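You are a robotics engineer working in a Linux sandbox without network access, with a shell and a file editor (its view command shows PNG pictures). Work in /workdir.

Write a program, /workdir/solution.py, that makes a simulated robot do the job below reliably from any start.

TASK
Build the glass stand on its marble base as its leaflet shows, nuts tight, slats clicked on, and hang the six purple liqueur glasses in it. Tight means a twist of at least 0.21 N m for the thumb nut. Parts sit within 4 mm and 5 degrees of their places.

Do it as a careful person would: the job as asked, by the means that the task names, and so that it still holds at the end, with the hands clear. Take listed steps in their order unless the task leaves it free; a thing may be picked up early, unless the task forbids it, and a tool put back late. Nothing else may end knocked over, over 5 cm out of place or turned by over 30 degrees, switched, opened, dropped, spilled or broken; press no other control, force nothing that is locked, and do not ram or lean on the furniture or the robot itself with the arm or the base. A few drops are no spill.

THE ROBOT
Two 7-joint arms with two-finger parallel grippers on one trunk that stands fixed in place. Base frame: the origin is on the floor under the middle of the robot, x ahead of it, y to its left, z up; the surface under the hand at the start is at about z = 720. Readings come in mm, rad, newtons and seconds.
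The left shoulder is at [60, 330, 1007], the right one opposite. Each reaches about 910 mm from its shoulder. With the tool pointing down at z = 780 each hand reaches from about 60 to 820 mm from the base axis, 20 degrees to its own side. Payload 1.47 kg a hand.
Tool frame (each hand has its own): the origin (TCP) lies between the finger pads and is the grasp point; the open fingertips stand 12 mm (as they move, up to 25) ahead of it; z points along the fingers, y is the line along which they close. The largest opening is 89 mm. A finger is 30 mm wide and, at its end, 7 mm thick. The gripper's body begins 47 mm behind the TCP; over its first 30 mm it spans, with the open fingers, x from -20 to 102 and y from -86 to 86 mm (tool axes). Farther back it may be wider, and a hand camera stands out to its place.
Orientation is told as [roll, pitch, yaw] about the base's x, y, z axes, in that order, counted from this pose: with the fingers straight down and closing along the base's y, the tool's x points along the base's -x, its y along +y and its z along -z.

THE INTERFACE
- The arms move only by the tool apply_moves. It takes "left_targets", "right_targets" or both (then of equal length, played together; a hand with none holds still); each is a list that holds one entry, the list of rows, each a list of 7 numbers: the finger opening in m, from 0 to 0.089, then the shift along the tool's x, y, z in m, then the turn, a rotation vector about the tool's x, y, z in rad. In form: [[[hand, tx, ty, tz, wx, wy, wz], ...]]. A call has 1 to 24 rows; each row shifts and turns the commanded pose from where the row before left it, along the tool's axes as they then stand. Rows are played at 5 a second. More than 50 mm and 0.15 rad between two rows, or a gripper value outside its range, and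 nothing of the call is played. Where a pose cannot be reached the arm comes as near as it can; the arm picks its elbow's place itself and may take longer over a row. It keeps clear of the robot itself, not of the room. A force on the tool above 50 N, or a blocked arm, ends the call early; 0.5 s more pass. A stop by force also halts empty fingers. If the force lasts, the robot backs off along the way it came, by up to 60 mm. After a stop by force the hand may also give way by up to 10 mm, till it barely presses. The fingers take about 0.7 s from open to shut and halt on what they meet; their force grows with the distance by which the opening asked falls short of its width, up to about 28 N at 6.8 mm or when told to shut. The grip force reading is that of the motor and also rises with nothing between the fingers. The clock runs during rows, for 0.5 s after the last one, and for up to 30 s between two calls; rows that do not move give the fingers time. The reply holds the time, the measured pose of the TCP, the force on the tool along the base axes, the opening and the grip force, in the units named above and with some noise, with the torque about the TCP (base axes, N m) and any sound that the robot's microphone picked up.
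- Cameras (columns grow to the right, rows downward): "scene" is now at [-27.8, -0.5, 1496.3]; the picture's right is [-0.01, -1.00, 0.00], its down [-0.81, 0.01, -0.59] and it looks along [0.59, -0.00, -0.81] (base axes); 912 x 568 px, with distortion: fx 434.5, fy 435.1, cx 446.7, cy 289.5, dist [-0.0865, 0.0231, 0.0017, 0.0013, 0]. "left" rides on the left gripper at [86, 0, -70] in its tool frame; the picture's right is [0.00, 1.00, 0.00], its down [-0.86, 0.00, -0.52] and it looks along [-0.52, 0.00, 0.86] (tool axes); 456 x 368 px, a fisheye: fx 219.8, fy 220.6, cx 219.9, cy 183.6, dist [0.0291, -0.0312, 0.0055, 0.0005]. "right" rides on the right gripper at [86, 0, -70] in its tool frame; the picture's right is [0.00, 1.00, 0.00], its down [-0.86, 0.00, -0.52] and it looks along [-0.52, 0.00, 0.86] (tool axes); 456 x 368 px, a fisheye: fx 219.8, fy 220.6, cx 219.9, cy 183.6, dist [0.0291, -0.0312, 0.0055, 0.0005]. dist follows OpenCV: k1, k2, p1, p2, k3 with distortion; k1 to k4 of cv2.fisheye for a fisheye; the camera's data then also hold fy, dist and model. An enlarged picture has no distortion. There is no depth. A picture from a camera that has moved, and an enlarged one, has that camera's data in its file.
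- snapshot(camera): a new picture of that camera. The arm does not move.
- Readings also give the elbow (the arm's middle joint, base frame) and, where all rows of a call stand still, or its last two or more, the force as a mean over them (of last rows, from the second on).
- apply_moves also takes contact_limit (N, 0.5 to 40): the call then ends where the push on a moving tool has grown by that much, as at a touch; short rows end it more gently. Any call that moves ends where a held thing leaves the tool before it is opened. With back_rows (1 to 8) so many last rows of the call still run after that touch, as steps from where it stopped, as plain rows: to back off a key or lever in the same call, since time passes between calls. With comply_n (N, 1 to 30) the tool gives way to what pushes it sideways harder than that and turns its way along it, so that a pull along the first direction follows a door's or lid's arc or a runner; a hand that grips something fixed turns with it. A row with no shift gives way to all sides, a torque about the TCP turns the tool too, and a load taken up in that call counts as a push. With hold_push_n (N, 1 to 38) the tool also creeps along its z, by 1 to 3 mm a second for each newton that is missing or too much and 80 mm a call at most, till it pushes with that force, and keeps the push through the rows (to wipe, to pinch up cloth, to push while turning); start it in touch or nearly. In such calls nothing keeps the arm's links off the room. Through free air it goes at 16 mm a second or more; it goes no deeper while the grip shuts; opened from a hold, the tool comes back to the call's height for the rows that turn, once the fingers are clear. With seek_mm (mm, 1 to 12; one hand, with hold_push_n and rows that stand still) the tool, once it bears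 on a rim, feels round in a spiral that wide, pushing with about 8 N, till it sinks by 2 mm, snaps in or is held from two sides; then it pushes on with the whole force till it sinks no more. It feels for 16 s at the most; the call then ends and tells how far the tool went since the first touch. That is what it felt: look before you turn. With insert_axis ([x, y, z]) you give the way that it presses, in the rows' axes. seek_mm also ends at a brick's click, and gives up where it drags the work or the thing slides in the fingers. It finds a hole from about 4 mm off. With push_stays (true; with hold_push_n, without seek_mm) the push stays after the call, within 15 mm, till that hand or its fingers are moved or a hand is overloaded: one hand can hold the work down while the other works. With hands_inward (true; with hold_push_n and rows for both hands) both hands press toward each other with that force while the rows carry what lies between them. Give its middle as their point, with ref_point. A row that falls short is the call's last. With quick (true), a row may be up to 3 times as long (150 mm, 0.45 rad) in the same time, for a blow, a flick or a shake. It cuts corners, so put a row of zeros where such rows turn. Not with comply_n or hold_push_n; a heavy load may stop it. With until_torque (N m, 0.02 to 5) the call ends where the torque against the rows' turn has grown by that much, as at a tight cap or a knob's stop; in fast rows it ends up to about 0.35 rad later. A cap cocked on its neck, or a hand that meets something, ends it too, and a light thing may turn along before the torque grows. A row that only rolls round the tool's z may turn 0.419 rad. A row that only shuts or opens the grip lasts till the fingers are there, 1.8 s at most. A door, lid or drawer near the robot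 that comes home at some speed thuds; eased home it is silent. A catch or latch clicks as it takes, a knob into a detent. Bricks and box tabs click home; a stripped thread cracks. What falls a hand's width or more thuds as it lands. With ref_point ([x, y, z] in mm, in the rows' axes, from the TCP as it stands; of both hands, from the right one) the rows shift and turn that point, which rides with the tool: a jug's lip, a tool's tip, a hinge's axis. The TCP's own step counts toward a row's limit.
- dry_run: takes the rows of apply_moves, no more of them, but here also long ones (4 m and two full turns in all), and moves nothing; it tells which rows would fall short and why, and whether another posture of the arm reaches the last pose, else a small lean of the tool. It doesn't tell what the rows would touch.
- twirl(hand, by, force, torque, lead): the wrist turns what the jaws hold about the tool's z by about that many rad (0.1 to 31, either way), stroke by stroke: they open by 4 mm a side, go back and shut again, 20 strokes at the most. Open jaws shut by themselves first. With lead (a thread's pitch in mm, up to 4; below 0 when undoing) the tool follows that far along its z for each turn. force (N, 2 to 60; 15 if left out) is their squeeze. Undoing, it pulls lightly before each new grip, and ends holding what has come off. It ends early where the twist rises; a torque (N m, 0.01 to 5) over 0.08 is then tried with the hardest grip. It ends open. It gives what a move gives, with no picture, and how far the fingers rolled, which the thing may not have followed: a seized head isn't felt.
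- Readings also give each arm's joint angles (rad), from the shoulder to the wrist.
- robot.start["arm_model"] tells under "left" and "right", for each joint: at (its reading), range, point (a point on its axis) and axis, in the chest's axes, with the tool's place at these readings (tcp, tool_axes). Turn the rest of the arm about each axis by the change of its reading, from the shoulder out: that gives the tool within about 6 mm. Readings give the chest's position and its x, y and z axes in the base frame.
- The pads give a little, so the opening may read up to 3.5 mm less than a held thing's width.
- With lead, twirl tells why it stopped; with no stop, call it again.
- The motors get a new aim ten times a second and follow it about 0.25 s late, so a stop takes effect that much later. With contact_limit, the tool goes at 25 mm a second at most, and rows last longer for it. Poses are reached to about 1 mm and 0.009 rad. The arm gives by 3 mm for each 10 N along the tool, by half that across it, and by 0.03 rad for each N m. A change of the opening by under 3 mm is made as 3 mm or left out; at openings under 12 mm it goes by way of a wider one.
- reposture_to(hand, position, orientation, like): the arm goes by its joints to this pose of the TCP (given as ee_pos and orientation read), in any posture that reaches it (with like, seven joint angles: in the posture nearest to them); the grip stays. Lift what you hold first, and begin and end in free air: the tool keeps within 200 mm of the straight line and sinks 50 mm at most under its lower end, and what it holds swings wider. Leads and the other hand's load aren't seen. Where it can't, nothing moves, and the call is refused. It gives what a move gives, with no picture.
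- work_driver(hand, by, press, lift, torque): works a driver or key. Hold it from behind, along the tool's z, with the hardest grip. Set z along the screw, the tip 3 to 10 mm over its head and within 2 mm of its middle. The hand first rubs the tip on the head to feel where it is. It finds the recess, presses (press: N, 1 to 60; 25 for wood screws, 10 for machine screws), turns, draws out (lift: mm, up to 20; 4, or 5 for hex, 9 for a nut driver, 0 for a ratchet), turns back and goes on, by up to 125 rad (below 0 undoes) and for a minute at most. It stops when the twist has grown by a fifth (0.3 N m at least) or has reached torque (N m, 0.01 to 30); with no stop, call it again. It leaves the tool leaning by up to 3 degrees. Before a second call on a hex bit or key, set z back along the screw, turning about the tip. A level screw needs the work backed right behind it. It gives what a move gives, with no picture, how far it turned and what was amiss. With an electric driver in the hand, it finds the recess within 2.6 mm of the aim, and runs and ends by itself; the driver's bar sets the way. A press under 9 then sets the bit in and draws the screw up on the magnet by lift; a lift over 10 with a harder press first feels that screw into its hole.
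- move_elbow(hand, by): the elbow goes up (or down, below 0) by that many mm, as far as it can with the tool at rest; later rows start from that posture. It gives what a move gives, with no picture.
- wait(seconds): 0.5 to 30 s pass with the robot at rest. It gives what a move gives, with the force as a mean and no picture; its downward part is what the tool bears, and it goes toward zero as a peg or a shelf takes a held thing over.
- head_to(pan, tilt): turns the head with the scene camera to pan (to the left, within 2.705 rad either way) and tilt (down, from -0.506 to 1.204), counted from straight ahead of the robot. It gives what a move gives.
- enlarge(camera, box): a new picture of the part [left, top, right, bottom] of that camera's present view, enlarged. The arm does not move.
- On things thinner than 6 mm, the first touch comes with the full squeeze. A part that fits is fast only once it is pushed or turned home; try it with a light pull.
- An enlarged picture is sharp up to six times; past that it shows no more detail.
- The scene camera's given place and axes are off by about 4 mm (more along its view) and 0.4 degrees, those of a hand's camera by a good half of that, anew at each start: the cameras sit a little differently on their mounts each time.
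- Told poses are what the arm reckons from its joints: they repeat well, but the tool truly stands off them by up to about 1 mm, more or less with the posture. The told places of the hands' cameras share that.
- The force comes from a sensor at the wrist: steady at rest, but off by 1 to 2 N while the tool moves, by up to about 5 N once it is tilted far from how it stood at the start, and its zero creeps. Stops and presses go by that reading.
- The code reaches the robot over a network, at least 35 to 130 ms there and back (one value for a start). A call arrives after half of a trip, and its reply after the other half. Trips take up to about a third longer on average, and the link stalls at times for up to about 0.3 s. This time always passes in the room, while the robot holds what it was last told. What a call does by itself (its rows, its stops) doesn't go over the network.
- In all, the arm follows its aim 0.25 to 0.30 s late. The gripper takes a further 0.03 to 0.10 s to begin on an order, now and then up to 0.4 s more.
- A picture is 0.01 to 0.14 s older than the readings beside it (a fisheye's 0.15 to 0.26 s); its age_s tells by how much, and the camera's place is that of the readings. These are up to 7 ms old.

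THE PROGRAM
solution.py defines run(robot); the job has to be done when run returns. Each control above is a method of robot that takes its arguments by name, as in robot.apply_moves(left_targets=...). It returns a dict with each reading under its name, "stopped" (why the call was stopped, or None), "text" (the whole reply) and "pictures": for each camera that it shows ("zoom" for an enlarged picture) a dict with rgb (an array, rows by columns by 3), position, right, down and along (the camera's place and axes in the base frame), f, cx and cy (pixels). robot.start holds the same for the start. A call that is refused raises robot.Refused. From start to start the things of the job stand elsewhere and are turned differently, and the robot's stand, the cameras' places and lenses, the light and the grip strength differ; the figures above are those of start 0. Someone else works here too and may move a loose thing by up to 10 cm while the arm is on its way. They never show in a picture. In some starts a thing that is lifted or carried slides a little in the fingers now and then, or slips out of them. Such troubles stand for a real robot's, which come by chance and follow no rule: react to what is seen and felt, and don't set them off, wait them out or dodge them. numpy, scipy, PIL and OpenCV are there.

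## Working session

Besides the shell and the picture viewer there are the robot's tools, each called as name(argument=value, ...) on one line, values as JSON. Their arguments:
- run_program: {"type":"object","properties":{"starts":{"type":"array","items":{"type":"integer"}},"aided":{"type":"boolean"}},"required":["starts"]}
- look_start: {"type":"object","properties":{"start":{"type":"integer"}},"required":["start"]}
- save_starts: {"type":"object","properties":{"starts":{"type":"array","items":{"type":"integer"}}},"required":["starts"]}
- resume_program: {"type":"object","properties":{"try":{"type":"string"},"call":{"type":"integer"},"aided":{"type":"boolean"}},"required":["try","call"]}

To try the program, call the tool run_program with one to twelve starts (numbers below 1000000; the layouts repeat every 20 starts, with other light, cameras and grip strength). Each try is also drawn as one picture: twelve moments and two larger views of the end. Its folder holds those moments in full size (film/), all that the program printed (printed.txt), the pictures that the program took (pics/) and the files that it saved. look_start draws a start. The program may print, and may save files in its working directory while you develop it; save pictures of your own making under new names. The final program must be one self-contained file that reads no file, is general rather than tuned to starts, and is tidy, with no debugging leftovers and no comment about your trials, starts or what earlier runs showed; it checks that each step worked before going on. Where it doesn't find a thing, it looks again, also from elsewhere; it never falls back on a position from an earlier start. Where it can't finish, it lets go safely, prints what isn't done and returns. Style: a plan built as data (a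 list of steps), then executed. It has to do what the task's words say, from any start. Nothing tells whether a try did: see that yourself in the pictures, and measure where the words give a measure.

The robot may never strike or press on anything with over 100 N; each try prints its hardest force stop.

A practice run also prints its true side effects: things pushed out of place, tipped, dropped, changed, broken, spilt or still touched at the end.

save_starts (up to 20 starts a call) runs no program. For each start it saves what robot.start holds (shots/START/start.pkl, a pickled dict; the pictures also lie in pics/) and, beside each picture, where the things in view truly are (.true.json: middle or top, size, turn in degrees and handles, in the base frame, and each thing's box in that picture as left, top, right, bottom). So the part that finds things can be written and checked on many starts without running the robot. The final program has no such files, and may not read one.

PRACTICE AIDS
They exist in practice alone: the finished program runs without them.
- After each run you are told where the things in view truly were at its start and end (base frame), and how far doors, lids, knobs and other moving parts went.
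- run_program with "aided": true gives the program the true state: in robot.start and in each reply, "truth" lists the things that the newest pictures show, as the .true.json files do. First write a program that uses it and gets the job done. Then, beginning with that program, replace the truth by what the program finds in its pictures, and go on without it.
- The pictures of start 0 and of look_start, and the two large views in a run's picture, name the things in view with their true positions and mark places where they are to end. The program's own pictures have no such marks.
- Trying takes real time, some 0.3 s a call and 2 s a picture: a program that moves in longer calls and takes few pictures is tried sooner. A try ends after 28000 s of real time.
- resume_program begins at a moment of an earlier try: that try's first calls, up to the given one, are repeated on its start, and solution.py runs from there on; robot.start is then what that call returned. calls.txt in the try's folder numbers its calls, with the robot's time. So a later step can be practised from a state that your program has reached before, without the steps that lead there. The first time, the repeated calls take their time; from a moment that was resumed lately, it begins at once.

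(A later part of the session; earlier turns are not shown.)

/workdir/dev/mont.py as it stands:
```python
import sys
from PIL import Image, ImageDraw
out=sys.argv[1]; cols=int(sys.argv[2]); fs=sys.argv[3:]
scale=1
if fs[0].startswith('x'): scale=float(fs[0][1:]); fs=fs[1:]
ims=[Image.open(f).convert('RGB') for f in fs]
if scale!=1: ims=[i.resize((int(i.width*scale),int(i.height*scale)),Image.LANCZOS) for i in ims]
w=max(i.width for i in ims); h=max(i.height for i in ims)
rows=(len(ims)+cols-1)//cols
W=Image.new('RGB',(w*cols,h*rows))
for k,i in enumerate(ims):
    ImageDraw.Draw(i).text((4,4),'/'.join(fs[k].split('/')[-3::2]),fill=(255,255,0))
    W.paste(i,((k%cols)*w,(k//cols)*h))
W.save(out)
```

```bash
cd /workdir; sed -n 1,300p src/e_job.py
```

```text
# -------------------------------------------------------------------------------------------- the job

CRUISE = 905.0         # the hand and its load travel above this height
ATTEMPTS = 5
TWIST_AIM, TWIST_LEAST = 0.32, 0.26      # N m on a nut; the lesser will do where the fingers slip round it
FIRM_HOLD = (0.5, 0.5, 0.5, 0.005, 0.005, 0.005)
SLIDING_HOLD = (0.6, 0.3, 3.0, 0.005, 0.05, 0.005)


@dataclass(eq=False)
class Step:
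    """One step of the plan. Offsets are from the part's place, in the stand's axes."""
    name: str
    action: object
    part: Part = None        # in its place in the stand's frame
    guides: tuple = ()       # the built parts by which that place is measured; a second group refines it
    hover: tuple = ()        # the offset at which the part waits while the place is measured
    way: tuple = ()          # the offsets by which it then goes in, before it is lowered
    touch: float = 0.0       # how far above its place it comes to bear
    pushes: tuple = ()       # the forces, in N, with which it is pressed home, in turn till it clicks
    glances: tuple = ()      # further places to measure from, as offsets of the hand along its own axes
    play: float = PLAY       # how far the fingers open to let go


class Job:
    """Carries out the steps with one arm at a time, while the other one rests."""

    def __init__(self, robot):
        self.robot, self.bench = robot, Bench()
        self.arms = [Arm(robot, "left"), Arm(robot, "right")]
        self.arm, self.scene = self.arms[0], Camera(robot, "scene")
        self.held, self.held_width, self.misses = None, 0.0, 0

    def perform(self, step):
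        for attempt in range(ATTEMPTS):
            try:
                if attempt:
                    self.survey()
                return step.action(self, step)
            except (Trouble, self.robot.Refused) as trouble:
                print(f"Trying to {step.name}: {trouble}.")
        raise Trouble(f"could not {step.name}")

    # Moving

    def load(self, tool=None):
        """What is in the fingers, with the tool at this pose or where it is."""
        return [self.held.within(self.arm.pose if tool is None else tool)] if self.held else []

    def check_grip(self):
        if self.held and abs(self.arm.width - self.held_width) > 4:
            kind, self.held = self.held.kind, None
            self.arm.grip(self.held_width + PLAY)
            raise Trouble(f"the {kind.name} slipped out of the fingers")

    def move(self, goal, step=45.0, **options):
        """True if the hand got there, False if it was stopped."""
        arrived = self.arm.go(goal, step, **options)
        self.check_grip()
        return arrived

    def feel_to(self, goal, limit=5.0):
        """Goes slowly where nothing should be in the way."""
        if not self.move(goal, 15, contact_limit=limit):
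            self.bench.bumps.append(goal)
            raise Trouble("something is in the way")

    def aloft(self, tool, floor=CRUISE):
        """The pose, raised till the hand and its load are above the floor, and leaning as the reach demands."""
        for _ in range(4):
            tips = carry(tool, at_heights(rectangle(30, 60), 25))
            lowest = min(points[:, 2].min() for points in [tips] + [part.cloud for part in self.load(tool)])
            tool = self.arm.leaned(shifted(tool, z=max(0.0, floor - lowest)))
        return tool

    def rise(self):
        goal = self.aloft(self.arm.pose)
        if goal[2, 3] > self.arm.pose[2, 3] + 4 and not self.move(goal, 20):
            raise Trouble("the hand caught on something as it rose")

    def fly(self, goal):
        """Takes the hand up and over the goal."""
        self.rise()
        goal = self.aloft(goal)
        self.move(goal)
        if abs(self.arm.joints[2]) > 1.2:
            self.unwind(goal)
        for _ in range(2):
            if distance(self.arm.pose, goal) > 5:
                self.move(goal)
        if distance(self.arm.pose, goal) > 15:
            raise Trouble("the arm did not get there")

    def unwind(self, goal):
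        """Winds a turned shoulder back; that takes least room where the upper arm stands about upright."""
        way = goal[:2, 3] - self.arm.shoulder[:2]
        length = np.linalg.norm(way)
        self.move(self.aloft(shifted(goal, *way * (np.clip(length, 400, 520) / length - 1)), CRUISE + 90))
        try:
            self.arm.unwind()
        except self.robot.Refused:
            print("The arm keeps its posture.")

    def park(self):
        if apart(self.arm.pose, self.arm.rest) > 20:
            self.fly(self.arm.rest)

    def use(self, arm):
        if arm is not self.arm:
            self.park()
            self.arm = arm

    # Looking

    def scene_view(self, xs, ys):
        return self.scene.enlarge(camera_pose(self.scene.lens), at_heights(lattice(xs, ys), TABLE, TABLE + 110))

    def survey(self):
        """Finds the stand and the loose parts anew with the scene camera, then the stand from close by."""
        self.park()
        bench, whole = self.bench, self.scene_view((250, 850), (-380, 480))
        seen = bench.locate(whole, spot(whole, BASE, (520, 50), 280)[:3], True)
        rough = frame(500, 30, TABLE) if bench.stand is None else bench.stand
        views = [whole] + [self.scene_view(rough[0, 3] + np.array((-260, 300)), rough[1, 3] + np.array(ys))
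                           for ys in ((-440, 0), (0, 400))]
        above = carry(rough, (-POST_X / 2, 0, 220 if seen else 330))
        self.fly(tool_at(above, self.arm.azimuth(above) + 0.7 * self.arm.side))
        view = self.arm.look(around(rough[:3, 3], 190 if seen else 320)).past(self.load())
        if not bench.locate(view, spot(view, BASE, rough[:3, 3], 60 if seen else 200)[:3], True):
            raise Trouble("the marble base is not to be seen")
        if seen:
            self.scene.correction = inverse(whole.told) @ bench.stand @ inverse(rough) @ whole.pose
        for view in views:
            bench.update(view, bench.stand[:3, 3], 440)

    def look_round(self, position, radius=150.0):
        view = self.arm.look(around(position, radius, TABLE, TABLE + 60))
        self.bench.update(view.past(self.load()), position, radius)

    def search(self, kind):
        """Looks over the whole bench with the hand cameras till a loose part of this kind turns up."""
        x, y = self.bench.stand[:2, 3]
        for side, ahead in product((190, -230, 0, 340, -380), (-140, 120)):
            position = np.array([max(x + ahead, 280), y + side, TABLE + 220])
            self.use(self.arms[int(position[1] < 0)])
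            self.arm.grip(89)
            self.fly(tool_at(position, self.arm.azimuth(position) + 0.7 * self.arm.side))
            self.look_round(position, 190)
            if any(part.kind is kind for part in self.bench.loose):
                return
        self.bench.mistaken.clear()
        raise Trouble(f"no loose {kind.name} is to be seen")

    def check_hold(self, view):
        """Measures how the part sits in the fingers, also after it has slid."""
        (part,), tool, view = self.load(), self.arm.pose, view.past(self.bench.standing())
        shape, axes, pads = part.kind.shape, tool[:3, :3], carry(inverse(self.held.pose), (0, 0, 15))
        sliding = np.add(SLIDING_HOLD, (0, 0, 0, 0.035 * (part.kind is GLASS), 0, 0))

        def slides(pose, steps=np.r_[np.diag(sliding)[2:5], -np.diag(sliding)[2:5]]):
            return [nudged(pose, np.r_[axes @ step[:3], axes @ step[3:]], pads) for step in steps]

        best = firm = fit(shape, part.pose, [view], FIRM_HOLD, 2, axes, pads)
        guesses = [part.pose]
        if firm.quality < max(0.75, 0.92 * self.held.quality):
            guesses = slides(part.pose, np.array(list(product([0], [0], (0, 4, 8), [0], np.linspace(-0.2, 0.2, 9), [0]))))
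        slid = climb(shape, guesses, [view], sliding, 3, axes, pads, beside=slides)
        if slid.quality > firm.quality + 0.05:
            best = slid
        if best.quality < 0.8 * part.kind.sure:
            raise Trouble(f"the {part.kind.name} does not sit in the fingers as it should")
        self.held = Part(part.kind, inverse(tool) @ best.pose, best.quality)

    def measure(self, part):
        """Where a built part is, as seen from where the hand is."""
        placed = part.within(self.bench.stand)
        view = self.arm.look(placed.cloud).past(self.bench.standing([part]), 0)
        guesses = variants(NUT, placed.pose) if part.kind is NUT else [placed.pose]
        return best_fit(part.kind.shape, guesses, [view], (2, 2, 1.5, 0.02, 0.02, 0.1 * (part.kind is not GLASS)), 4)

    # Picking up and putting down

    def take(self, part, arms, to_build):
        """Picks the part up, or else changes what is known or what is in the way. True if it is held now."""
        grasps = self.bench.grasps(part, arms, to_build)
        if grasps:
            self.use(grasps[0].arm)
            self.fly(grasps[0].tool)
            self.look_round(part.pose[:3, 3])
            again = [new for new in self.bench.loose if new.kind is part.kind and apart(new.pose, part.pose) < 22]
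            if not again:
                return False
            part = again[0]
            grasps = self.bench.grasps(part, [self.arm], to_build)
        if grasps and grasps[0].room >= LEAST_ROOM:
            return self.grasp(grasps[0])
        if grasps and grasps[0].nearest:
            self.set_aside(grasps[0].nearest, distance_to(footprint(part.cloud)) < 110)
        elif to_build:
            self.set_aside(part, distance_to(footprint(part.cloud)) < 40, arms)
        else:
            raise Trouble(f"the {part.kind.name} lies where no hand can take it")
        return False

    def grasp(self, grasp):
        arm, part, kind = self.arm, grasp.part, grasp.part.kind
        hold = inverse(grasp.tool) @ part.pose
        back = frame(z=carry(hold, kind.shape.cloud)[:, 2].min() - fingertip(grasp.width) - 15)
        self.fly(grasp.tool @ back)
        arm.grip(grasp.width + grasp.play)
        self.feel_to(arm.leaned(grasp.tool @ back))
        view = arm.look(part.cloud).past(self.bench.standing() + [new for new in self.bench.loose if new is not part])
        seen = outline(view, kind, part.pose)
        self.bench.loose.remove(part)
        if seen.quality < 0.7 * kind.sure or apart(seen.pose, part.pose) > 8:
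            self.bench.mistaken.append(part)
            self.rise()
            self.look_round(part.pose[:3, 3])
            return False
        tool = seen.pose @ inverse(hold)
        arm.settle(arm.leaned(tool @ back), 0.8)
        self.feel_to(tool)
        arm.settle(tool, 0.6)
        arm.grip(grasp.width - PLAY)
        self.held, self.held_width = Part(kind, inverse(arm.pose) @ seen.pose, 1.0), grasp.width
        self.misses = 0
        self.check_grip()
        self.move(shifted(arm.pose, z=30), 10)
        self.check_hold(arm.look(self.load()[0].cloud))
        return True

    def release(self, play=PLAY):
        self.held = None
        self.arm.grip(self.held_width + play)

    def set_aside(self, part, keep_off, arms=()):
        """Moves a loose part to a free place; with `arms`, to one where one of these can take it for building."""
        if self.take(part, self.arms, False):
            self.put_down(keep_off, arms)

    def put_down(self, keep_off=False, arms=()):
        arm, kind = self.arm, self.held.kind
        for _ in range(3):
            part, tool = self.free_place(keep_off, arms or [arm])
            self.fly(tool)
            self.look_round(part.pose[:3, 3])
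            if all(gap(part.cloud, other.solids()) > 5 for other in self.bench.loose):
                break
        else:
            raise Trouble(f"there is no free place for the {kind.name}")
        self.check_hold(arm.look(self.load()[0].cloud))
        tool = part.pose @ inverse(self.held.pose)
        self.feel_to(shifted(tool, z=10))
        if self.move(shifted(tool, z=-8), 2, contact_limit=2.5):
            raise Trouble(f"the {kind.name} found nothing to stand on")
        self.release()
        self.bench.loose.append(part)
        self.move(arm.leaned(arm.pose @ frame(z=-30)), 10)

    def free_place(self, keep_off, arms):
        """A free place for the held part and the tool's pose there."""
        kind, room = self.held.kind, self.bench.room_meter()
        for part in self.bench.free_places(kind, self.arm.pose[:3, 3], keep_off):
            if all(arm.stretch(part.pose @ building_grip(kind)) > REACH - 40 for arm in arms):
                continue
            tools = [pose @ inverse(self.held.pose) for pose in alike(part)]
            for tool in sorted(filter(self.arm.reaches, tools), key=lambda tool: strain(self.arm, tool)):
                if room(tool, self.held_width + PLAY)[0] > 12:
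                    return Part(kind, tool @ self.held.pose), tool
        raise Trouble(f"there is no free place for the {kind.name}")

    # The steps

    def calibrate(self, step):
        for arm in self.arms:
            arm.calibrate()

    def prepare(self, step):
        for self.arm in self.arms:
            self.park()
        self.survey()

    def builders(self, step, stand):
        """The arms that reach the step's place, and the way to it, with the stand at this pose."""
        tools = [stand @ shifted(step.part.pose, *offset) @ building_grip(step.part.kind)
                 for offset in (step.hover, *step.way)]
        return [arm for arm in self.arms if max(map(arm.stretch, tools)) < REACH]

    def bring_near(self, step):
        """If the arm on a part's side cannot reach that part's place, pulls the base nearer by its socket."""
        bench = self.bench
        sides = {kind: self.arms[int(sum(part.pose[1, 3] - bench.stand[1, 3] for part in bench.loose
                                         if part.kind is kind) < 0)] for kind in KINDS}

        def handy(stand):
            return all(sides[step.part.kind] in self.builders(step, stand) for step in PLAN if step.way)

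        for _ in range(8 if len(bench.built) < 3 else 0):
            if handy(bench.stand):
```

```bash
cd /workdir; sed -n 300,600p src/e_job.py
```

```text
            if handy(bench.stand):
                return
            slab, edge, options = bench.standing()[0].cloud, distance_to(~ndimage.binary_fill_holes(bench.bare)), []
            for length, angle in product(range(10, 170, 5), np.linspace(-0.5, 0.5, 9)):
                way = (bench.stand @ frame(yaw=angle))[:3, 0] * -1
                shift = way * (length + 10)
                if handy(shifted(bench.stand, *(way * length))) and edge[cells(slab + shift)].min() > 5:
                    swept = distance_to(footprint(np.r_[slab, slab + shift]))
                    gaps = [(swept[cells(part.cloud)].min(), part) for part in bench.loose]
                    cost = length + sum(60 * (space < 12) + 15 * ramp(space, 25, 10) for space, _ in gaps)
                    cost += (swept[~bench.bare] < 5).sum()
                    options.append((cost, shift, swept, [part for space, part in gaps if space < 12]))
            if not options:
                break
            _, shift, swept, blockers = min(options, key=lambda option: option[0])
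            if blockers:
                self.set_aside(blockers[0], swept < 60)
            else:
                self.drag(shift)
        if not all(self.builders(step, bench.stand) for step in PLAN if step.way):
            raise Trouble("the base is still too far away")

    def drag(self, shift):
        bench, room = self.bench, self.bench.room_meter()
        socket = Part(POST, bench.stand @ frame(-POST_X, 0, SLAB_TOP + 4 + fingertip(32)))
        options = [(arm, pose @ DOWN) for arm, pose in product(self.arms, alike(socket)) if arm.reaches(pose @ DOWN)]
        arm, tool = min(options, key=lambda option: strain(*option) - 0.5 * min(
            room(shifted(option[1], *(share * shift + [0, 0, 30])), 44)[0] for share in (0, 0.5, 1)).clip(None, 20))
        self.use(arm)
        self.fly(tool)
        arm.grip(44)
        before = bench.stand
        if not bench.locate(arm.look(around(tool[:3, 3], 150))) or apart(before, bench.stand) > 4:
            raise Trouble("the base is not where it was")
        self.feel_to(bench.stand @ inverse(before) @ tool)
        arm.grip(22)
        if abs(arm.width - 32) < 3:
            self.move(shifted(arm.pose, *shift), 4)
        arm.grip(44)
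        guess = frame(*(arm.pose[:3, 3] - tool[:3, 3]) * [1, 1, 0]) @ bench.stand
        self.rise()
        if not bench.locate(arm.look(around(guess[:3, 3], 170)), [guess]):
            raise Trouble("the base did not follow")

    def fetch(self, step):
        """Picks up a part for the step, first clearing the way in and whatever hems that part in."""
        bench, kind = self.bench, step.part.kind
        for _ in range(12):
            arms = self.builders(step, bench.stand)
            if not arms:
                self.bring_near(step)
                continue
            parts = sorted((part for part in bench.loose if part.kind is kind), key=lambda part: -part.quality)
            if not parts:
                self.search(kind)
                continue
            entry = Part(kind, bench.stand @ shifted(step.part.pose, *step.hover))
            blockers = [part for part in bench.loose if gap(part.cloud, entry.solids()) < 8]

            def cost(part):
                grasps = bench.grasps(part, arms, True)
                sideways = abs(carry(inverse(bench.stand), part.pose[:3, 3])[1])
                return ((grasps[0].cost if grasps else 60) + sideways / 15 + 20 * ramp(part.quality / kind.sure, 1.3, 1)
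                        - 100 * (part in blockers))

            part = min(parts, key=cost)
            blockers = [other for other in blockers if other is not part]
            if blockers:
                self.set_aside(blockers[0], False)
            elif self.take(part, arms, True):
                return
        raise Trouble(f"no {kind.name} could be picked up")

    def mount(self, step):
        """Fetches a part, measures its place, puts it there and makes sure that it stays."""
        bench, kind = self.bench, step.part.kind
        if self.held and (self.held.kind is not kind or self.misses > 1):
            self.put_down()
        if not self.held:
            self.fetch(step)
        self.misses += 1
        arm = self.arm

        def awkward(pose):
            hand = pose @ inverse(self.held.pose)
            askew = 20 * abs(hand[0, 1]) * (kind is GLASS)
            return askew + 50 * (not arm.reaches(bench.stand @ hand)) + strain(arm, bench.stand @ hand)

        turned = min(alike(step.part), key=awkward)

        def tool(offset):
            return bench.stand @ shifted(turned, *offset) @ inverse(self.held.pose)

        self.fly(tool(step.hover))
        self.check_hold(arm.look(self.load()[0].cloud))
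        view = arm.look(around(tool((0, 0, 0))[:3, 3], 90, TABLE, CRUISE - 20))
        if not bench.locate(view.past(self.load())):
            raise Trouble("the stand is not where it was")
        self.feel_to(arm.leaned(tool(step.hover)), 3)
        self.aim(step, tool(step.hover))
        self.seat(step, [tool(offset) for offset in step.way], tool((0, 0, 0)))
        bench.built.append(step.part)
        self.let_go(step)
        if kind is GLASS:
            self.centre_glass(step)
        if kind is not NUT and not self.in_place(step.part):
            bench.built.remove(step.part)
            raise Trouble(f"the {kind.name} is not in its place")

    def let_go(self, step):
        self.release(step.play)
        self.move(self.arm.leaned(shifted(self.arm.pose, z=45)), 10)

    def centre_glass(self, step):
        """If the glass has settled beside its place, takes it by the foot again and slides it there."""
        seen, place = self.measure(step.part), self.bench.stand @ step.part.pose
        miss = seen.pose[:2, 3] - place[:2, 3]
        if seen.quality > GLASS.sure and 2.2 < np.linalg.norm(miss) < 12:
            foot = carry(seen.pose, (0, 0, GLASS_HEIGHT + fingertip(36)))
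            tool = tool_at(foot, heading(self.arm.pose))
            self.arm.settle(shifted(tool, z=8))
            self.move(shifted(tool, z=-7), 1, contact_limit=2)
            self.arm.grip(self.held_width - PLAY)
            self.move(shifted(self.arm.pose, *-miss, 2), 2, contact_limit=4)
            self.let_go(step)

    def aim(self, step, hover):
        """Measures the step's guides and the held part with the same camera, so that its errors cancel."""
        bench, arm, views = self.bench, self.arm, []
        marks, place = carry(bench.stand, joined(step.guides[0]).cloud), step.part.within(bench.stand)
        marks = marks[np.linalg.norm(marks - place.pose[:3, 3] * [1, 1, 0] - [0, 0, marks[:, 2].max()], axis=1)
                      < place.kind.radius + 35]
        for offset in step.glances:
            self.move(self.aloft(hover @ frame(*offset), self.load(hover)[0].cloud[:, 2].min()), 20)
            views.append(arm.look(marks).past(self.load()))
        if views:
            self.move(hover, 20)
        view = arm.look(np.r_[marks, self.load()[0].cloud])
        self.check_hold(view)
        views = views or [view.past(self.load())]
        for guides, search in zip(step.guides, (5, 1.5)):
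            others = [part for part in bench.standing(guides) if guides[0].kind is not STUD]
            clear = [view.past(others, 0.5) for view in views]
            turning = 0.0 if place.kind is NUT else 0.01
            result = fit(joined(guides), bench.stand, clear, (search, search, 0.4, 0, 0, turning), search)
            if result.quality > 0.4:
                bench.stand = frame(*result.pose[:2, 3], TABLE, heading(result.pose))
            elif guides is step.guides[0]:
                raise Trouble("its place is not to be made out")

    def seat(self, step, way, home):
        """Takes the held part along the way and lowers it home; where it does not go, backs out again."""
        arm, heard = self.arm, ""

        def height():
            self.check_grip()
            return arm.pose[2, 3] - home[2, 3] - step.touch

        arm.settle(way[0])
        arrived = all(self.move(tool, 5, contact_limit=3) for tool in way[1:])
        if arrived:
            arm.settle(way[-1])
            self.move(shifted(home, z=-3), 3, contact_limit=4)
            heard += arm.text
            if height() > 2.5 and step.pushes:
                arm.stay(8, hold_push_n=step.pushes[0], seek_mm=3)
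                heard += arm.text
        if not arrived or height() > 2.5:
            for tool in way[::-1] if arrived else way[:1]:
                self.move(tool, 5)
            raise Trouble("it does not go in")
        for force in step.pushes:
            if "snap" not in heard:
                arm.stay(6, hold_push_n=force)
                heard += arm.text
        if step.part.kind is SLAT and "snap" not in heard and self.move(way[-1], 2, contact_limit=3):
            raise Trouble("it has not clicked on")

    def in_place(self, part):
        seen, place = self.measure(part), self.bench.stand @ part.pose
        top = (0, 0, part.kind.height)
        return (seen.quality > 0.8 * part.kind.sure and lean(seen.pose) < 0.07
                and np.linalg.norm(carry(seen.pose, top) - carry(place, top)) < 3.5)

    def tighten(self, step):
        """Spins the nut down its stud, stroke by stroke, and then turns it on till the wrist feels the twist."""
        nut = self.bench.stand @ step.part.pose
        centre = nut[:3, 3] + [0, 0, 9 + fingertip(28)]
        if self.arm.stretch(tool_at(centre, 0)) > REACH:
            self.use(min(self.arms, key=lambda arm: arm.stretch(tool_at(centre, 0))))
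        arm = self.arm
        if apart(arm.pose, nut) > 15:
            self.fly(tool_at(centre, arm.azimuth(centre) + arm.side))
        arm.grip(35)
        self.feel_to(tool_at(centre, heading(arm.pose)))

        def stroke_left():
            return arm.wrist(arm.pose) - 0.4 if arm.side > 0 else 5.8 - arm.wrist(arm.pose)

        def new_grip():
            arm.grip(35)
            arm.roll(stroke_left() - 5.4, 0.4)
            arm.settle(tool_at(centre, heading(arm.pose)), 0.8)
            unloaded = arm.torque[2]
            arm.grip(28 - PLAY)
            if abs(arm.width - 28.4) > 2:
                raise Trouble("the nut is not between the fingers")
            return unloaded

        most, feeling = 0.0, 0
        try:
            unloaded = new_grip()
            for _ in range(120):
                if stroke_left() < 0.2:
                    unloaded = new_grip()
                if feeling:
                    arm.roll(0.04, 0.05, THREAD_PITCH)
                    twist = arm.torque[2] - unloaded
                    most, feeling = max(most, twist), feeling - (twist < 0.08)
                    if most > TWIST_AIM or most > max(TWIST_LEAST, twist + 0.1):
                        break
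                elif not arm.roll(stroke_left(), 0.2, THREAD_PITCH, until_torque=0.12):
                    feeling = 15
        finally:
            arm.grip(35)
            self.move(arm.leaned(shifted(arm.pose, z=35)), 10)
        if most < TWIST_LEAST or not self.in_place(step.part):
            raise Trouble("the nut has not come down tight")

    def inspect(self, step):
        """Looks once more at every glass, and hangs up again any that has gone."""
        for step in PLAN:
            if step.way and step.part.kind is GLASS:
                self.fly(tool_at((self.bench.stand @ step.part.pose)[:3, 3], heading(self.arm.pose)))
                if step.part in self.bench.built and not self.in_place(step.part):
                    self.bench.built.remove(step.part)
                if step.part not in self.bench.built:
                    self.perform(step)

    def finish(self, step=None):
        """Puts down what is still held and takes the hands clear of the work."""
        if self.held:
            self.put_down()
        self.park()


# ------------------------------------------------------------------------------------------- the plan

def make_plan():
    beam = Part(BEAM, frame(z=POST_TOP))
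    posts = {end: Part(POST, frame(x, 0, SLAB_TOP)) for end, x in (("far", POST_X), ("near", -POST_X))}
    slats = [Part(SLAT, frame(x, 0, BEAM_TOP)) for x in TENON_X]
    steps = [Step("check the hand cameras", Job.calibrate), Step("find the kit", Job.prepare),
             Step("bring the base within reach", Job.bring_near)]
    for end, post in posts.items():
        steps.append(Step(f"stand the {end} post in its socket", Job.mount, post, [[FOUNDATION]],
                          hover=(0, 0, 45), way=[(0, 0, 24)], pushes=(12,)))
    steps.append(Step("lay the beam on the studs", Job.mount, beam, [list(posts.values())], hover=(0, 0, 45),
                      way=[(0, 0, 35)], pushes=(10,), glances=[(-90, 45, 0), (30, 45, 0)]))
    for end, post in posts.items():
        nut = Part(NUT, shifted(post.pose, z=BEAM_TOP - SLAB_TOP))
        steps.append(Step(f"set the {end} nut on its stud", Job.mount, nut, [[beam], [Part(STUD, post.pose)]],
                          hover=(0, 0, 32), way=[(0, 0, 17)], touch=7.6, pushes=(4,)))
        steps.append(Step(f"tighten the {end} nut", Job.tighten, nut))
    for number, slat in enumerate(slats, 1):
        steps.append(Step(f"click on slat {number}", Job.mount, slat, [[beam]],
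                          hover=(0, 0, 26), way=[(0, 0, 18)], touch=1.3, pushes=(12, 20, 29, 38)))
    for (name, side), (number, x) in product((("right", -1), ("left", 1)), enumerate(GLASS_X)):
        entry = (0, 46 * side, 12)
        steps.append(Step(f"hang glass {number + 1} on the {name}", Job.mount,
                          Part(GLASS, frame(x, GLASS_Y * side, GLASS_Z)), [slats[number:number + 2]],
                          hover=entry, way=[entry, (0, 0, 12)], touch=7.5, play=4.5))
    return steps + [Step("check the glasses", Job.inspect), Step("take the hands clear", Job.finish)]


PLAN = make_plan()


def run(robot):
    job = Job(robot)
    for index, step in enumerate(PLAN):
        try:
            job.perform(step)
        except Trouble:
            print("Not done: " + "; ".join(step.name for step in PLAN[index:-1]) + ".")
            try:
                job.finish()
            except (Trouble, robot.Refused) as trouble:
                print(f"While stopping: {trouble}.")
            return
    print("The stand is built and the six glasses hang in it.")
```

```bash
cd /workdir; cat dev/hooks.py dev/build.sh dev/lg.sh; ls runs/028_start70 | head -100; W=200 dev/lg.sh 028_start70 0 3 | head -120
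```

```text
# ---- dev hooks
import time as _time, os as _os, sys as _sys, pickle as _pickle, traceback as _tb
from PIL import Image as _Image
np.set_printoptions(precision=2,suppress=True,linewidth=170)
import builtins as _b
def print(*a,**k):
    with open('log.txt','a') as f: _b.print(*a,file=f)
    if not str(a[0]).startswith((' ','STEP')): _b.print(*a,flush=True)
_N=[0]; _T0=_time.time()
def dbg(tag,view,items=()):
    im=view.rgb.copy()
    for shape,pose in items:
        if pose is None: continue
        pts=match_edges(view,shape,pose,view.pose,3)[0]
        for u in view.project(carry(pose,pts)): cv2.circle(im,tuple(np.round(u*16).astype(int)),8,(0,255,0),-1,cv2.LINE_AA,4)
    _N[0]+=1; cv2.putText(im,'%d %s'%(_N[0],tag),(4,26),0,0.45,(255,255,0),1,cv2.LINE_AA)
    _Image.fromarray(im).save('d%03d_%s.jpg'%(_N[0],tag.split()[0]),quality=85); return _N[0]
def P(p): return 'None' if p is None else ('(%.1f %.1f %.1f|%.3f %.3f %.3f)'%(*p[:3,3],*(tilt_of(p if p[2,2]<0 else p@DOWN)[:2]),heading(p))).replace('-0.000','0').replace('0.000','0').replace(' 720.0|0 0 ','|').replace(' 0.0',' .0').replace('-0.0','-.0')
def extra(t): return ' '.join(l for l in t.split('\n') if not l.startswith(('left_','right_','time_s','chest','head','left joints','right joints','stopped in','stops so far')))
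class Counted:
    def __init__(s,r,n=0): s.r=r; s.n=n; s.start=r.start; s.Refused=r.Refused; s.t=0
    def __getattr__(s,k):
        if k.startswith('__') or k=='r': raise AttributeError(k)
        f=getattr(s.r,k)
        def call(**a):
            s.n+=1
            try: r=f(**a)
            except s.Refused as e: print("      #%d REFUSED"%s.n,k,str(e)[:300],a.get("like"),a.get("position")); raise
            s.t=r.get("time_s",s.t)
            h=a.get('hand') or ('left' if 'left_targets' in a else 'right' if 'right_targets' in a else None)
            if h and (r.get('stopped') or extra(r['text']).strip() or 'hold_push_n' in a or k!='apply_moves'):
                print('      #%d %s'%(s.n,k.replace('apply_moves','')),' '.join('%s=%s'%(x[:4],y) for x,y in a.items() if 'targets' not in x and x not in('hand','like','position','orientation')),r[h+'_ee_pos'],'F',r[h+'_ft_force'],'w',r[h+'_grip_width'],'|',(r.get('stopped') or '').replace('the force on the tool changed by as much as was asked','TOUCH').split('; the commanded')[0].replace('stopped in ','')[:90],'|',extra(r['text'])[:160])
            return r
        return call
def _ids():
    d={'kind:'+k.name:k for k in KINDS+(BASE,STUD)}; d['found']=FOUNDATION
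    for st in PLAN:
        if st.part is not None and not any(v is st.part for v in d.values()): d['part:'+st.name]=st.part
    for n in ('Job','Arm','Camera','Bench','Part'): d['class:'+n]=globals()[n]
    return d
def save_state(job,name):
    ids={id(v):k for k,v in _ids().items()}; ids[id(job.robot)]='robot'
    for c in [job.scene]+[a.camera for a in job.arms]: c.lens={k:v for k,v in c.lens.items() if k!='rgb'}
    class K(_pickle.Pickler):
        def persistent_id(s,o): return ids.get(id(o))
    with open(name,'wb') as f: K(f).dump((job.robot.n,job))
def load_state(robot,name):
    ids=_ids(); ids['robot']=robot
    class U(_pickle.Unpickler):
        def persistent_load(s,k): return ids[k]
    robot.n,job=U(open(name,'rb')).load(); return job
_fit=fit; _last={}
def fit(shape,pose,views,*a,**k):
    r=_fit(shape,pose,views,*a,**k); r.args=(shape,views); _last['fit']=r; return r
_best=best_fit
def best_fit(*a):
    r=_best(*a); _last['fit']=r; return r
def _wrap(cls,name,after,before=None):
    f=getattr(cls,name)
    def g(self,*a,**k):
        pre=before(self,*a) if before else None
        try: r=f(self,*a,**k)
        except Trouble as e: after(self,a,e,pre); raise
        after(self,a,r,pre); return r
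    setattr(cls,name,g)
def _lastdbg(tag):
    r=_last['fit']
    if not hasattr(r,'args'): return 'no fit'
    return 'q%.2f d%s'%(r.quality,[dbg(tag+' q%.2f'%r.quality,v,[(r.args[0],r.pose)]) for v in r.args[1]])
_wrap(Bench,'locate',lambda s,a,r,pre:print('   locate',r,P(pre),'->',P(s.stand),_lastdbg('locate')),lambda s,*a:s.stand)
_wrap(Bench,'update',lambda s,a,r,pre:print('   update d%d'%dbg('update',a[0],[(p.kind.shape,p.pose) for p in s.loose]),' '.join('%s(%.0f,%.0f)%d%s'%(p.kind.name[0],*p.pose[:2,3],100*p.quality,'' if p in pre else '*') for p in sorted(s.loose,key=lambda p:p.kind.name))),lambda s,*a:list(s.loose))
_wrap(Job,'check_hold',lambda s,a,r,pre:print('   hold',r or '',P(pre),'->',P(s.held.pose),'q%.2f d%d'%(s.held.quality,dbg('hold',a[0],[(s.held.kind.shape,s.arm.pose@s.held.pose)]))),lambda s,*a:s.held.pose)
_wrap(Job,'aim',lambda s,a,r,pre:print('   aim',r or '',P(pre),'->',P(s.bench.stand),_lastdbg('aim')),lambda s,*a:s.bench.stand)
_wrap(Job,'measure',lambda s,a,r,pre:print('   measure',P(s.bench.stand@a[0].pose),'->',P(r.pose),_lastdbg('measure')))
_wrap(Job,'grasp',lambda s,a,r,pre:print('   grasped',r,'w',s.arm.width),lambda s,g:print('   grasp',g.arm.name,g.part.kind.name,P(g.part.pose),'tool',P(g.tool),'room %.1f play %d wrist %.2f'%(g.room,g.play,g.arm.wrist(g.tool))))
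_wrap(Job,'seat',lambda s,a,r,pre:print('   seated',r or '',P(s.arm.pose),'home',P(a[2])))
_wrap(Job,'set_aside',lambda s,a,r,pre:None,lambda s,p,*a:print('   SET ASIDE',p.kind.name,P(p.pose)))
_wrap(Job,'put_down',lambda s,a,r,pre:print('   put down',r or '',P(s.arm.pose)))
_wrap(Job,'search',lambda s,a,r,pre:None,lambda s,k:print('   SEARCH',k.name))
_wrap(Job,'drag',lambda s,a,r,pre:None,lambda s,k:print('   DRAG',k))
_wrap(Arm,'calibrate',lambda s,a,r,pre:print('   cal',_lastdbg('cal'),s.camera.correction[:3,3],turn_between(np.eye(4),s.camera.correction)*1000))
_wrap(Arm,'unwind',lambda s,a,r,pre:print('   UNWIND',s.pose[:3,3].round(),pre,'->',np.array(s.joints)),lambda s:np.array(s.joints))
_wrap(Arm,'roll',lambda s,a,r,pre:a[1]<.1 and print('      twist',s.torque[2],s.force))
for _st in PLAN: _st.action=getattr(Job,_st.action.__name__)
def _before(job,step):
    i=PLAN.index(step); print('STEP %d %s  call %d t %.0f real %.0f'%(i,step.name,job.robot.n,job.robot.t,_time.time()-_T0),flush=True)
    print('   joints',job.arm.name,np.array(job.arm.joints)); save_state(job,'ck%02d.pkl'%i)
_wrap(Job,'perform',lambda s,a,r,pre:None,_before)
_outline=outline
def outline(v,k,g):
    r=_outline(v,k,g)
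    if _sys._getframe(1).f_code.co_name=='grasp': print('   close',P(g),'->',P(r.pose),'q%.2f d%d'%(r.quality,dbg('close',v,[(k.shape,r.pose)])))
    return r
_run=run
RESUME=None; UNTIL=None
def run(robot):
    robot=Counted(robot)
    if RESUME:
        job=load_state(robot,'/workdir/runs/%s/ck%02d.pkl'%RESUME)
        for step in PLAN[RESUME[1]:UNTIL]: job.perform(step)
    elif UNTIL:
        job=Job(robot)
        for step in PLAN[:UNTIL]: job.perform(step)
    else: _run(robot)
    print('END call %d t %.0f real %.0f'%(robot.n,robot.t,_time.time()-_T0))
#!/bin/bash
# build.sh [dev files...]  -> /workdir/solution.py ; always also dev/core.py
cd /workdir; cat src/*.py > dev/core.py
if [ -n "$1" ]; then cat dev/core.py dev/hooks.py "$@" > solution.py; else cp dev/core.py solution.py; fi
python -m py_compile solution.py
#!/bin/bash
# lg.sh run fromstep tostep [egrep -v pattern]
awk -v a=$2 -v b=$3 '/^STEP/{n=$2} n>=a&&n<=b' /workdir/runs/$1/log.txt | grep -v "apply_moves.*|  | stops so far" | egrep -v "${4:-^   update|grasped True}" | sed 's/stopped in //; s/the force on the tool changed.*now l[a-z ]*/TOUCH/; s/ 720.0 | 0.000 0.000//g; s/apply_moves //; s/stops so far.*//' | cut -c1-${W:-200}
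calls.txt
ck00.pkl
ck01.pkl
ck02.pkl
ck03.pkl
ck04.pkl
ck05.pkl
ck06.pkl
ck07.pkl
ck08.pkl
ck09.pkl
ck10.pkl
ck11.pkl
ck12.pkl
ck13.pkl
d001_cal.jpg
d002_cal.jpg
d003_cal.jpg
d004_cal.jpg
d005_locate.jpg
d006_locate.jpg
d007_update.jpg
d008_update.jpg
d009_update.jpg
d010_locate.jpg
d011_locate.jpg
d012_locate.jpg
d013_locate.jpg
d014_update.jpg
d015_update.jpg
d016_update.jpg
d017_update.jpg
d018_close.jpg
d019_hold.jpg
d020_hold.jpg
d021_locate.jpg
d022_hold.jpg
d023_aim.jpg
d024_measure.jpg
d025_update.jpg
d026_close.jpg
d027_hold.jpg
d028_hold.jpg
d029_locate.jpg
d030_hold.jpg
d031_aim.jpg
d032_measure.jpg
d033_update.jpg
d034_update.jpg
d035_close.jpg
d036_hold.jpg
d037_update.jpg
d038_hold.jpg
d039_update.jpg
d040_close.jpg
d041_hold.jpg
d042_hold.jpg
d043_locate.jpg
d044_hold.jpg
d045_aim.jpg
d046_aim.jpg
d047_measure.jpg
d048_update.jpg
d049_close.jpg
d050_hold.jpg
d051_hold.jpg
d052_locate.jpg
d053_hold.jpg
d054_aim.jpg
d055_measure.jpg
d056_update.jpg
d057_update.jpg
d058_update.jpg
d059_close.jpg
d060_hold.jpg
d061_hold.jpg
d062_locate.jpg
d063_hold.jpg
d064_aim.jpg
d065_measure.jpg
d066_update.jpg
d067_close.jpg
d068_hold.jpg
d069_hold.jpg
d070_locate.jpg
d071_hold.jpg
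d072_aim.jpg
d073_measure.jpg
d074_update.jpg
d075_close.jpg
d076_hold.jpg
d077_hold.jpg
d078_locate.jpg
d079_hold.jpg
d080_aim.jpg
d081_measure.jpg
d082_update.jpg
d083_close.jpg
d084_hold.jpg
d085_hold.jpg
STEP 0 check the hand cameras  call 0 t 0 real 0
   joints left [ 0.69 -0.18 -0.23  2.12 -0.04  1.2  -2.65]
   cal q0.98 d[1, 2] [ 2.14  1.35 -3.18] [ 0.  0. -0.]
   cal q0.99 d[3, 4] [-0.02 -0.43  2.07] [0.  0.  0.1]
STEP 1 find the kit  call 12 t 9 real 8
   joints left [ 0.64 -0.18 -0.17  2.12 -0.03  1.2  -2.05]
   locate True None -> (592.2 -12.3|0.027) q0.93 d[5]
   locate True (592.2 -12.3|0.027) -> (596.1 -18.4|0.031) q0.95 d[6]
STEP 2 bring the base within reach  call 20 t 20 real 79
   joints left [ 0.75  0.42 -0.15  1.57  0.07  1.16 -2.49]
   DRAG [-76.86 -22.2   -0.  ]
   locate True (596.1 -18.4|0.031) -> (596.2 -18.7|0.027) q1.00 d[10]
   locate False (596.2 -18.7|0.027) -> (596.2 -18.7|0.027) q0.32 d[11]
Trying to bring the base within reach: the base did not follow.
   locate True (596.2 -18.7|0.027) -> (517.1 -59.1|0.041) q0.94 d[12]
   locate True (517.1 -59.1|0.041) -> (516.7 -58.9|0.037) q0.96 d[13]
STEP 3 stand the far post in its socket  call 38 t 66 real 149
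   joints right [ 1.68  0.15 -1.12  2.05  0.15  1.04 -2.55]
   grasp left post (562.4 217.1|-0.195) tool (562.4 217.1 829.8|0 0 1.376) room 9.5 play 9 wrist 1.60
   close (562.4 217.1|-0.195) -> (561.8 219.0|-0.140) q0.74 d18
   hold  (0.5 0.5 111.2|-.005 .003 1.571) -> (2.3 0.3 110.4|0 .021 1.571) q0.76 d19
   hold  (2.3 0.3 110.4|0 .021 1.571) -> (2.4 .0 110.6|0.001 .021 1.571) q0.94 d20
   locate True (516.7 -58.9|0.037) -> (517.3 -59.7|0.041) q0.98 d[21]
   hold  (2.4 .0 110.6|0.001 .021 1.571) -> (2.2 -.0 110.3|0.001 .022 1.571) q0.87 d22
   aim  (517.3 -59.7|0.041) -> (518.2 -59.1|0.043) q0.87 d[23]
      #73  cont=4 [636.1, -54.2, 851.8] F [0.1, 0.3, 1.0] w 24.1 | row 10 (left hand): TOUCH | 
      #74  hold=12 [637.2, -54.1, 851.6] F [-2.3, 2.6, 11.4] w 24.1 |  | 
   seated  (637.2 -54.1 851.6|0.001 -.022 .038) home (635.9 -54.1 850.3|0.002 -.022 .043)
   measure (636.1 -54.0 740.0|0 0 .043) -> (635.6 -53.7 740.6|-.004 .009 .051) q0.79 d[24]
```

```bash
cd /workdir; W=330 dev/lg.sh 028_start70 12 14 'grasped True' | head -70; python dev/mont.py /tmp/m.png 3 runs/028_start70/d007_update.jpg runs/028_start70/d011_locate.jpg runs/028_start70/d014_update.jpg runs/028_start70/d015_update.jpg runs/028_start70/d016_update.jpg $(ls runs/028_start70/d*update.jpg | tail -1)
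```

```text
STEP 12 click on slat 3  call 477 t 828 real 1036
   joints right [-0.2   0.43  0.84  1.74 -0.35  1.12 -2.44]
   update d82 g(673,168)82 g(613,113)73 g(551,107)100 g(575,172)90 g(510,189)72 g(412,69)84 s(428,-277)83* s(850,-296)95
   grasp right slat (428.2 -276.5|2.020) tool (428.2 -276.5 752.8|0 0 -1.122) room 67.6 play 9 wrist 1.27
   close (428.2 -276.5|2.020) -> (428.7 -277.0|2.021) q0.96 d83
   hold  (0.1 0.1 33.4|0.002 -.004 3.140) -> (0.3 -0.4 33.4|0.003 -.004 -3.141) q0.92 d84
   hold  (0.3 -0.4 33.4|0.003 -.004 -3.141) -> (0.3 -0.4 33.2|0.003 -.005 3.142) q0.97 d85
   locate True (517.9 -59.3|0.042) -> (517.7 -59.3|0.041) q0.88 d[86]
   hold  (0.3 -0.4 33.2|0.003 -.005 3.142) -> (0.4 -0.2 33.3|0.002 -.005 3.141) q0.93 d87
   aim  (517.7 -59.3|0.041) -> (517.7 -59.0|0.041) q0.93 d[88]
      #511  cont=4 [492.7, -60.0, 904.7] F [-0.5, 0.1, 0.5] w 24.1 | row 7 (right hand): TOUCH | 
      #512  hold=12 [493.0, -59.5, 904.4] F [-4.1, -1.7, 11.6] w 24.1 |  | 
      #513  hold=20 [492.8, -58.8, 903.3] F [-6.2, -3.2, 19.5] w 24.1 |  | heard: snap
   seated  (492.8 -58.8 903.3|0.003 0 .042) home (492.3 -59.9 903.3|0.002 .005 .041)
   measure (491.8 -60.1 870.0|0 0 .041) -> (492.3 -60.0 870.1|-.003 0 .041) q0.95 d[89]
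STEP 13 click on slat 4  call 517 t 883 real 1102
   joints right [-0.29  0.25  0.92  1.93 -0.22  1.07 -2.47]
   SET ASIDE slat (850.1 -295.7|1.473)
   update d90 g(673,168)82 g(613,113)73 g(551,107)100 g(575,172)90 g(510,189)72 g(412,69)84 s(851,-296)97*
Trying to click on slat 4: the slat lies where no hand can take it.
   locate True (517.7 -59.0|0.041) -> (517.9 -59.5|0.035) q0.87 d[91]
   locate True (517.9 -59.5|0.035) -> (517.3 -58.9|0.038) q0.89 d[92]
   update d93 g(512,190)98* g(675,169)97* g(412,70)94* g(577,172)92* g(615,114)86* g(552,108)85* s(849,-295)89*
   update d94 g(412,70)94* g(615,114)84* g(552,108)82* g(512,190)98 g(675,169)97 g(577,172)92 s(849,-296)86*
   update d95 g(512,190)95* g(675,168)94* g(412,70)94* g(577,171)90* g(615,114)85* g(552,107)83* s(849,-296)86*
   SET ASIDE slat (849.3 -295.6|1.473)
   update d96 g(512,190)95 g(675,168)94 g(412,70)94 g(577,171)90 g(615,114)85 g(552,107)83 s(851,-296)93*
Trying to click on slat 4: the slat lies where no hand can take it.
   locate True (517.3 -58.9|0.038) -> (517.4 -58.9|0.038) q0.87 d[97]
   locate True (517.4 -58.9|0.038) -> (516.9 -59.0|0.038) q0.91 d[98]
   update d99 g(511,190)98* g(674,169)97* g(412,70)95* g(576,172)92* g(614,114)86* g(552,108)85* s(849,-295)90*
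   update d100 g(412,70)95* g(614,114)84* g(551,108)81* g(511,190)98 g(674,169)97 g(576,172)92 s(849,-295)88*
   update d101 g(511,190)96* g(412,70)95* g(674,168)95* g(576,172)90* g(614,114)85* g(551,107)81* s(849,-295)89*
   SET ASIDE slat (849.0 -295.4|1.474)
   update d102 g(511,190)96 g(412,70)95 g(674,168)95 g(576,172)90 g(614,114)85 g(551,107)81 s(851,-296)92*
Trying to click on slat 4: the slat lies where no hand can take it.
   locate True (516.9 -59.0|0.038) -> (517.0 -59.1|0.039) q0.87 d[103]
   locate True (517.0 -59.1|0.039) -> (517.2 -58.8|0.038) q0.92 d[104]
   update d105 g(512,190)98* g(674,169)97* g(412,70)94* g(577,172)92* g(615,114)86* g(552,108)86* s(849,-295)90*
   update d106 g(412,70)95* g(614,114)83* g(552,108)82* g(512,190)98 g(674,169)97 g(577,172)92 s(849,-295)87*
   update d107 g(512,190)97* g(412,70)95* g(674,169)94* g(577,172)90* g(615,114)85* g(552,108)81* s(849,-295)88*
   SET ASIDE slat (849.3 -295.3|1.474)
   update d108 g(512,190)97 g(412,70)95 g(674,169)94 g(577,172)90 g(615,114)85 g(552,108)81 s(851,-296)93*
Trying to click on slat 4: the slat lies where no hand can take it.
   locate True (517.2 -58.8|0.038) -> (517.2 -58.8|0.038) q0.87 d[109]
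   locate True (517.2 -58.8|0.038) -> (517.0 -59.2|0.038) q0.91 d[110]
   update d111 g(512,190)98* g(674,168)97* g(412,70)94* g(576,171)92* g(615,114)85* g(552,107)84* s(849,-296)90*
   update d112 g(412,70)94* g(614,114)84* g(552,107)82* g(512,190)98 g(674,168)97 g(576,171)92 s(849,-296)87*
   update d113 g(512,190)96* g(412,70)95* g(674,168)94* g(576,171)90* g(615,114)84* g(552,107)82* s(849,-296)87*
   SET ASIDE slat (848.9 -295.9|1.473)
   update d114 g(512,190)96 g(412,70)95 g(674,168)94 g(576,171)90 g(615,114)84 g(552,107)82 s(851,-297)92*
Trying to click on slat 4: the slat lies where no hand can take it.
Not done: click on slat 4; hang glass 1 on the right; hang glass 2 on the right; hang glass 3 on the right; hang glass 1 on the left; hang glass 2 on the left; hang glass 3 on the left; check the glasses.
END call 566 t 990 real 1221
```

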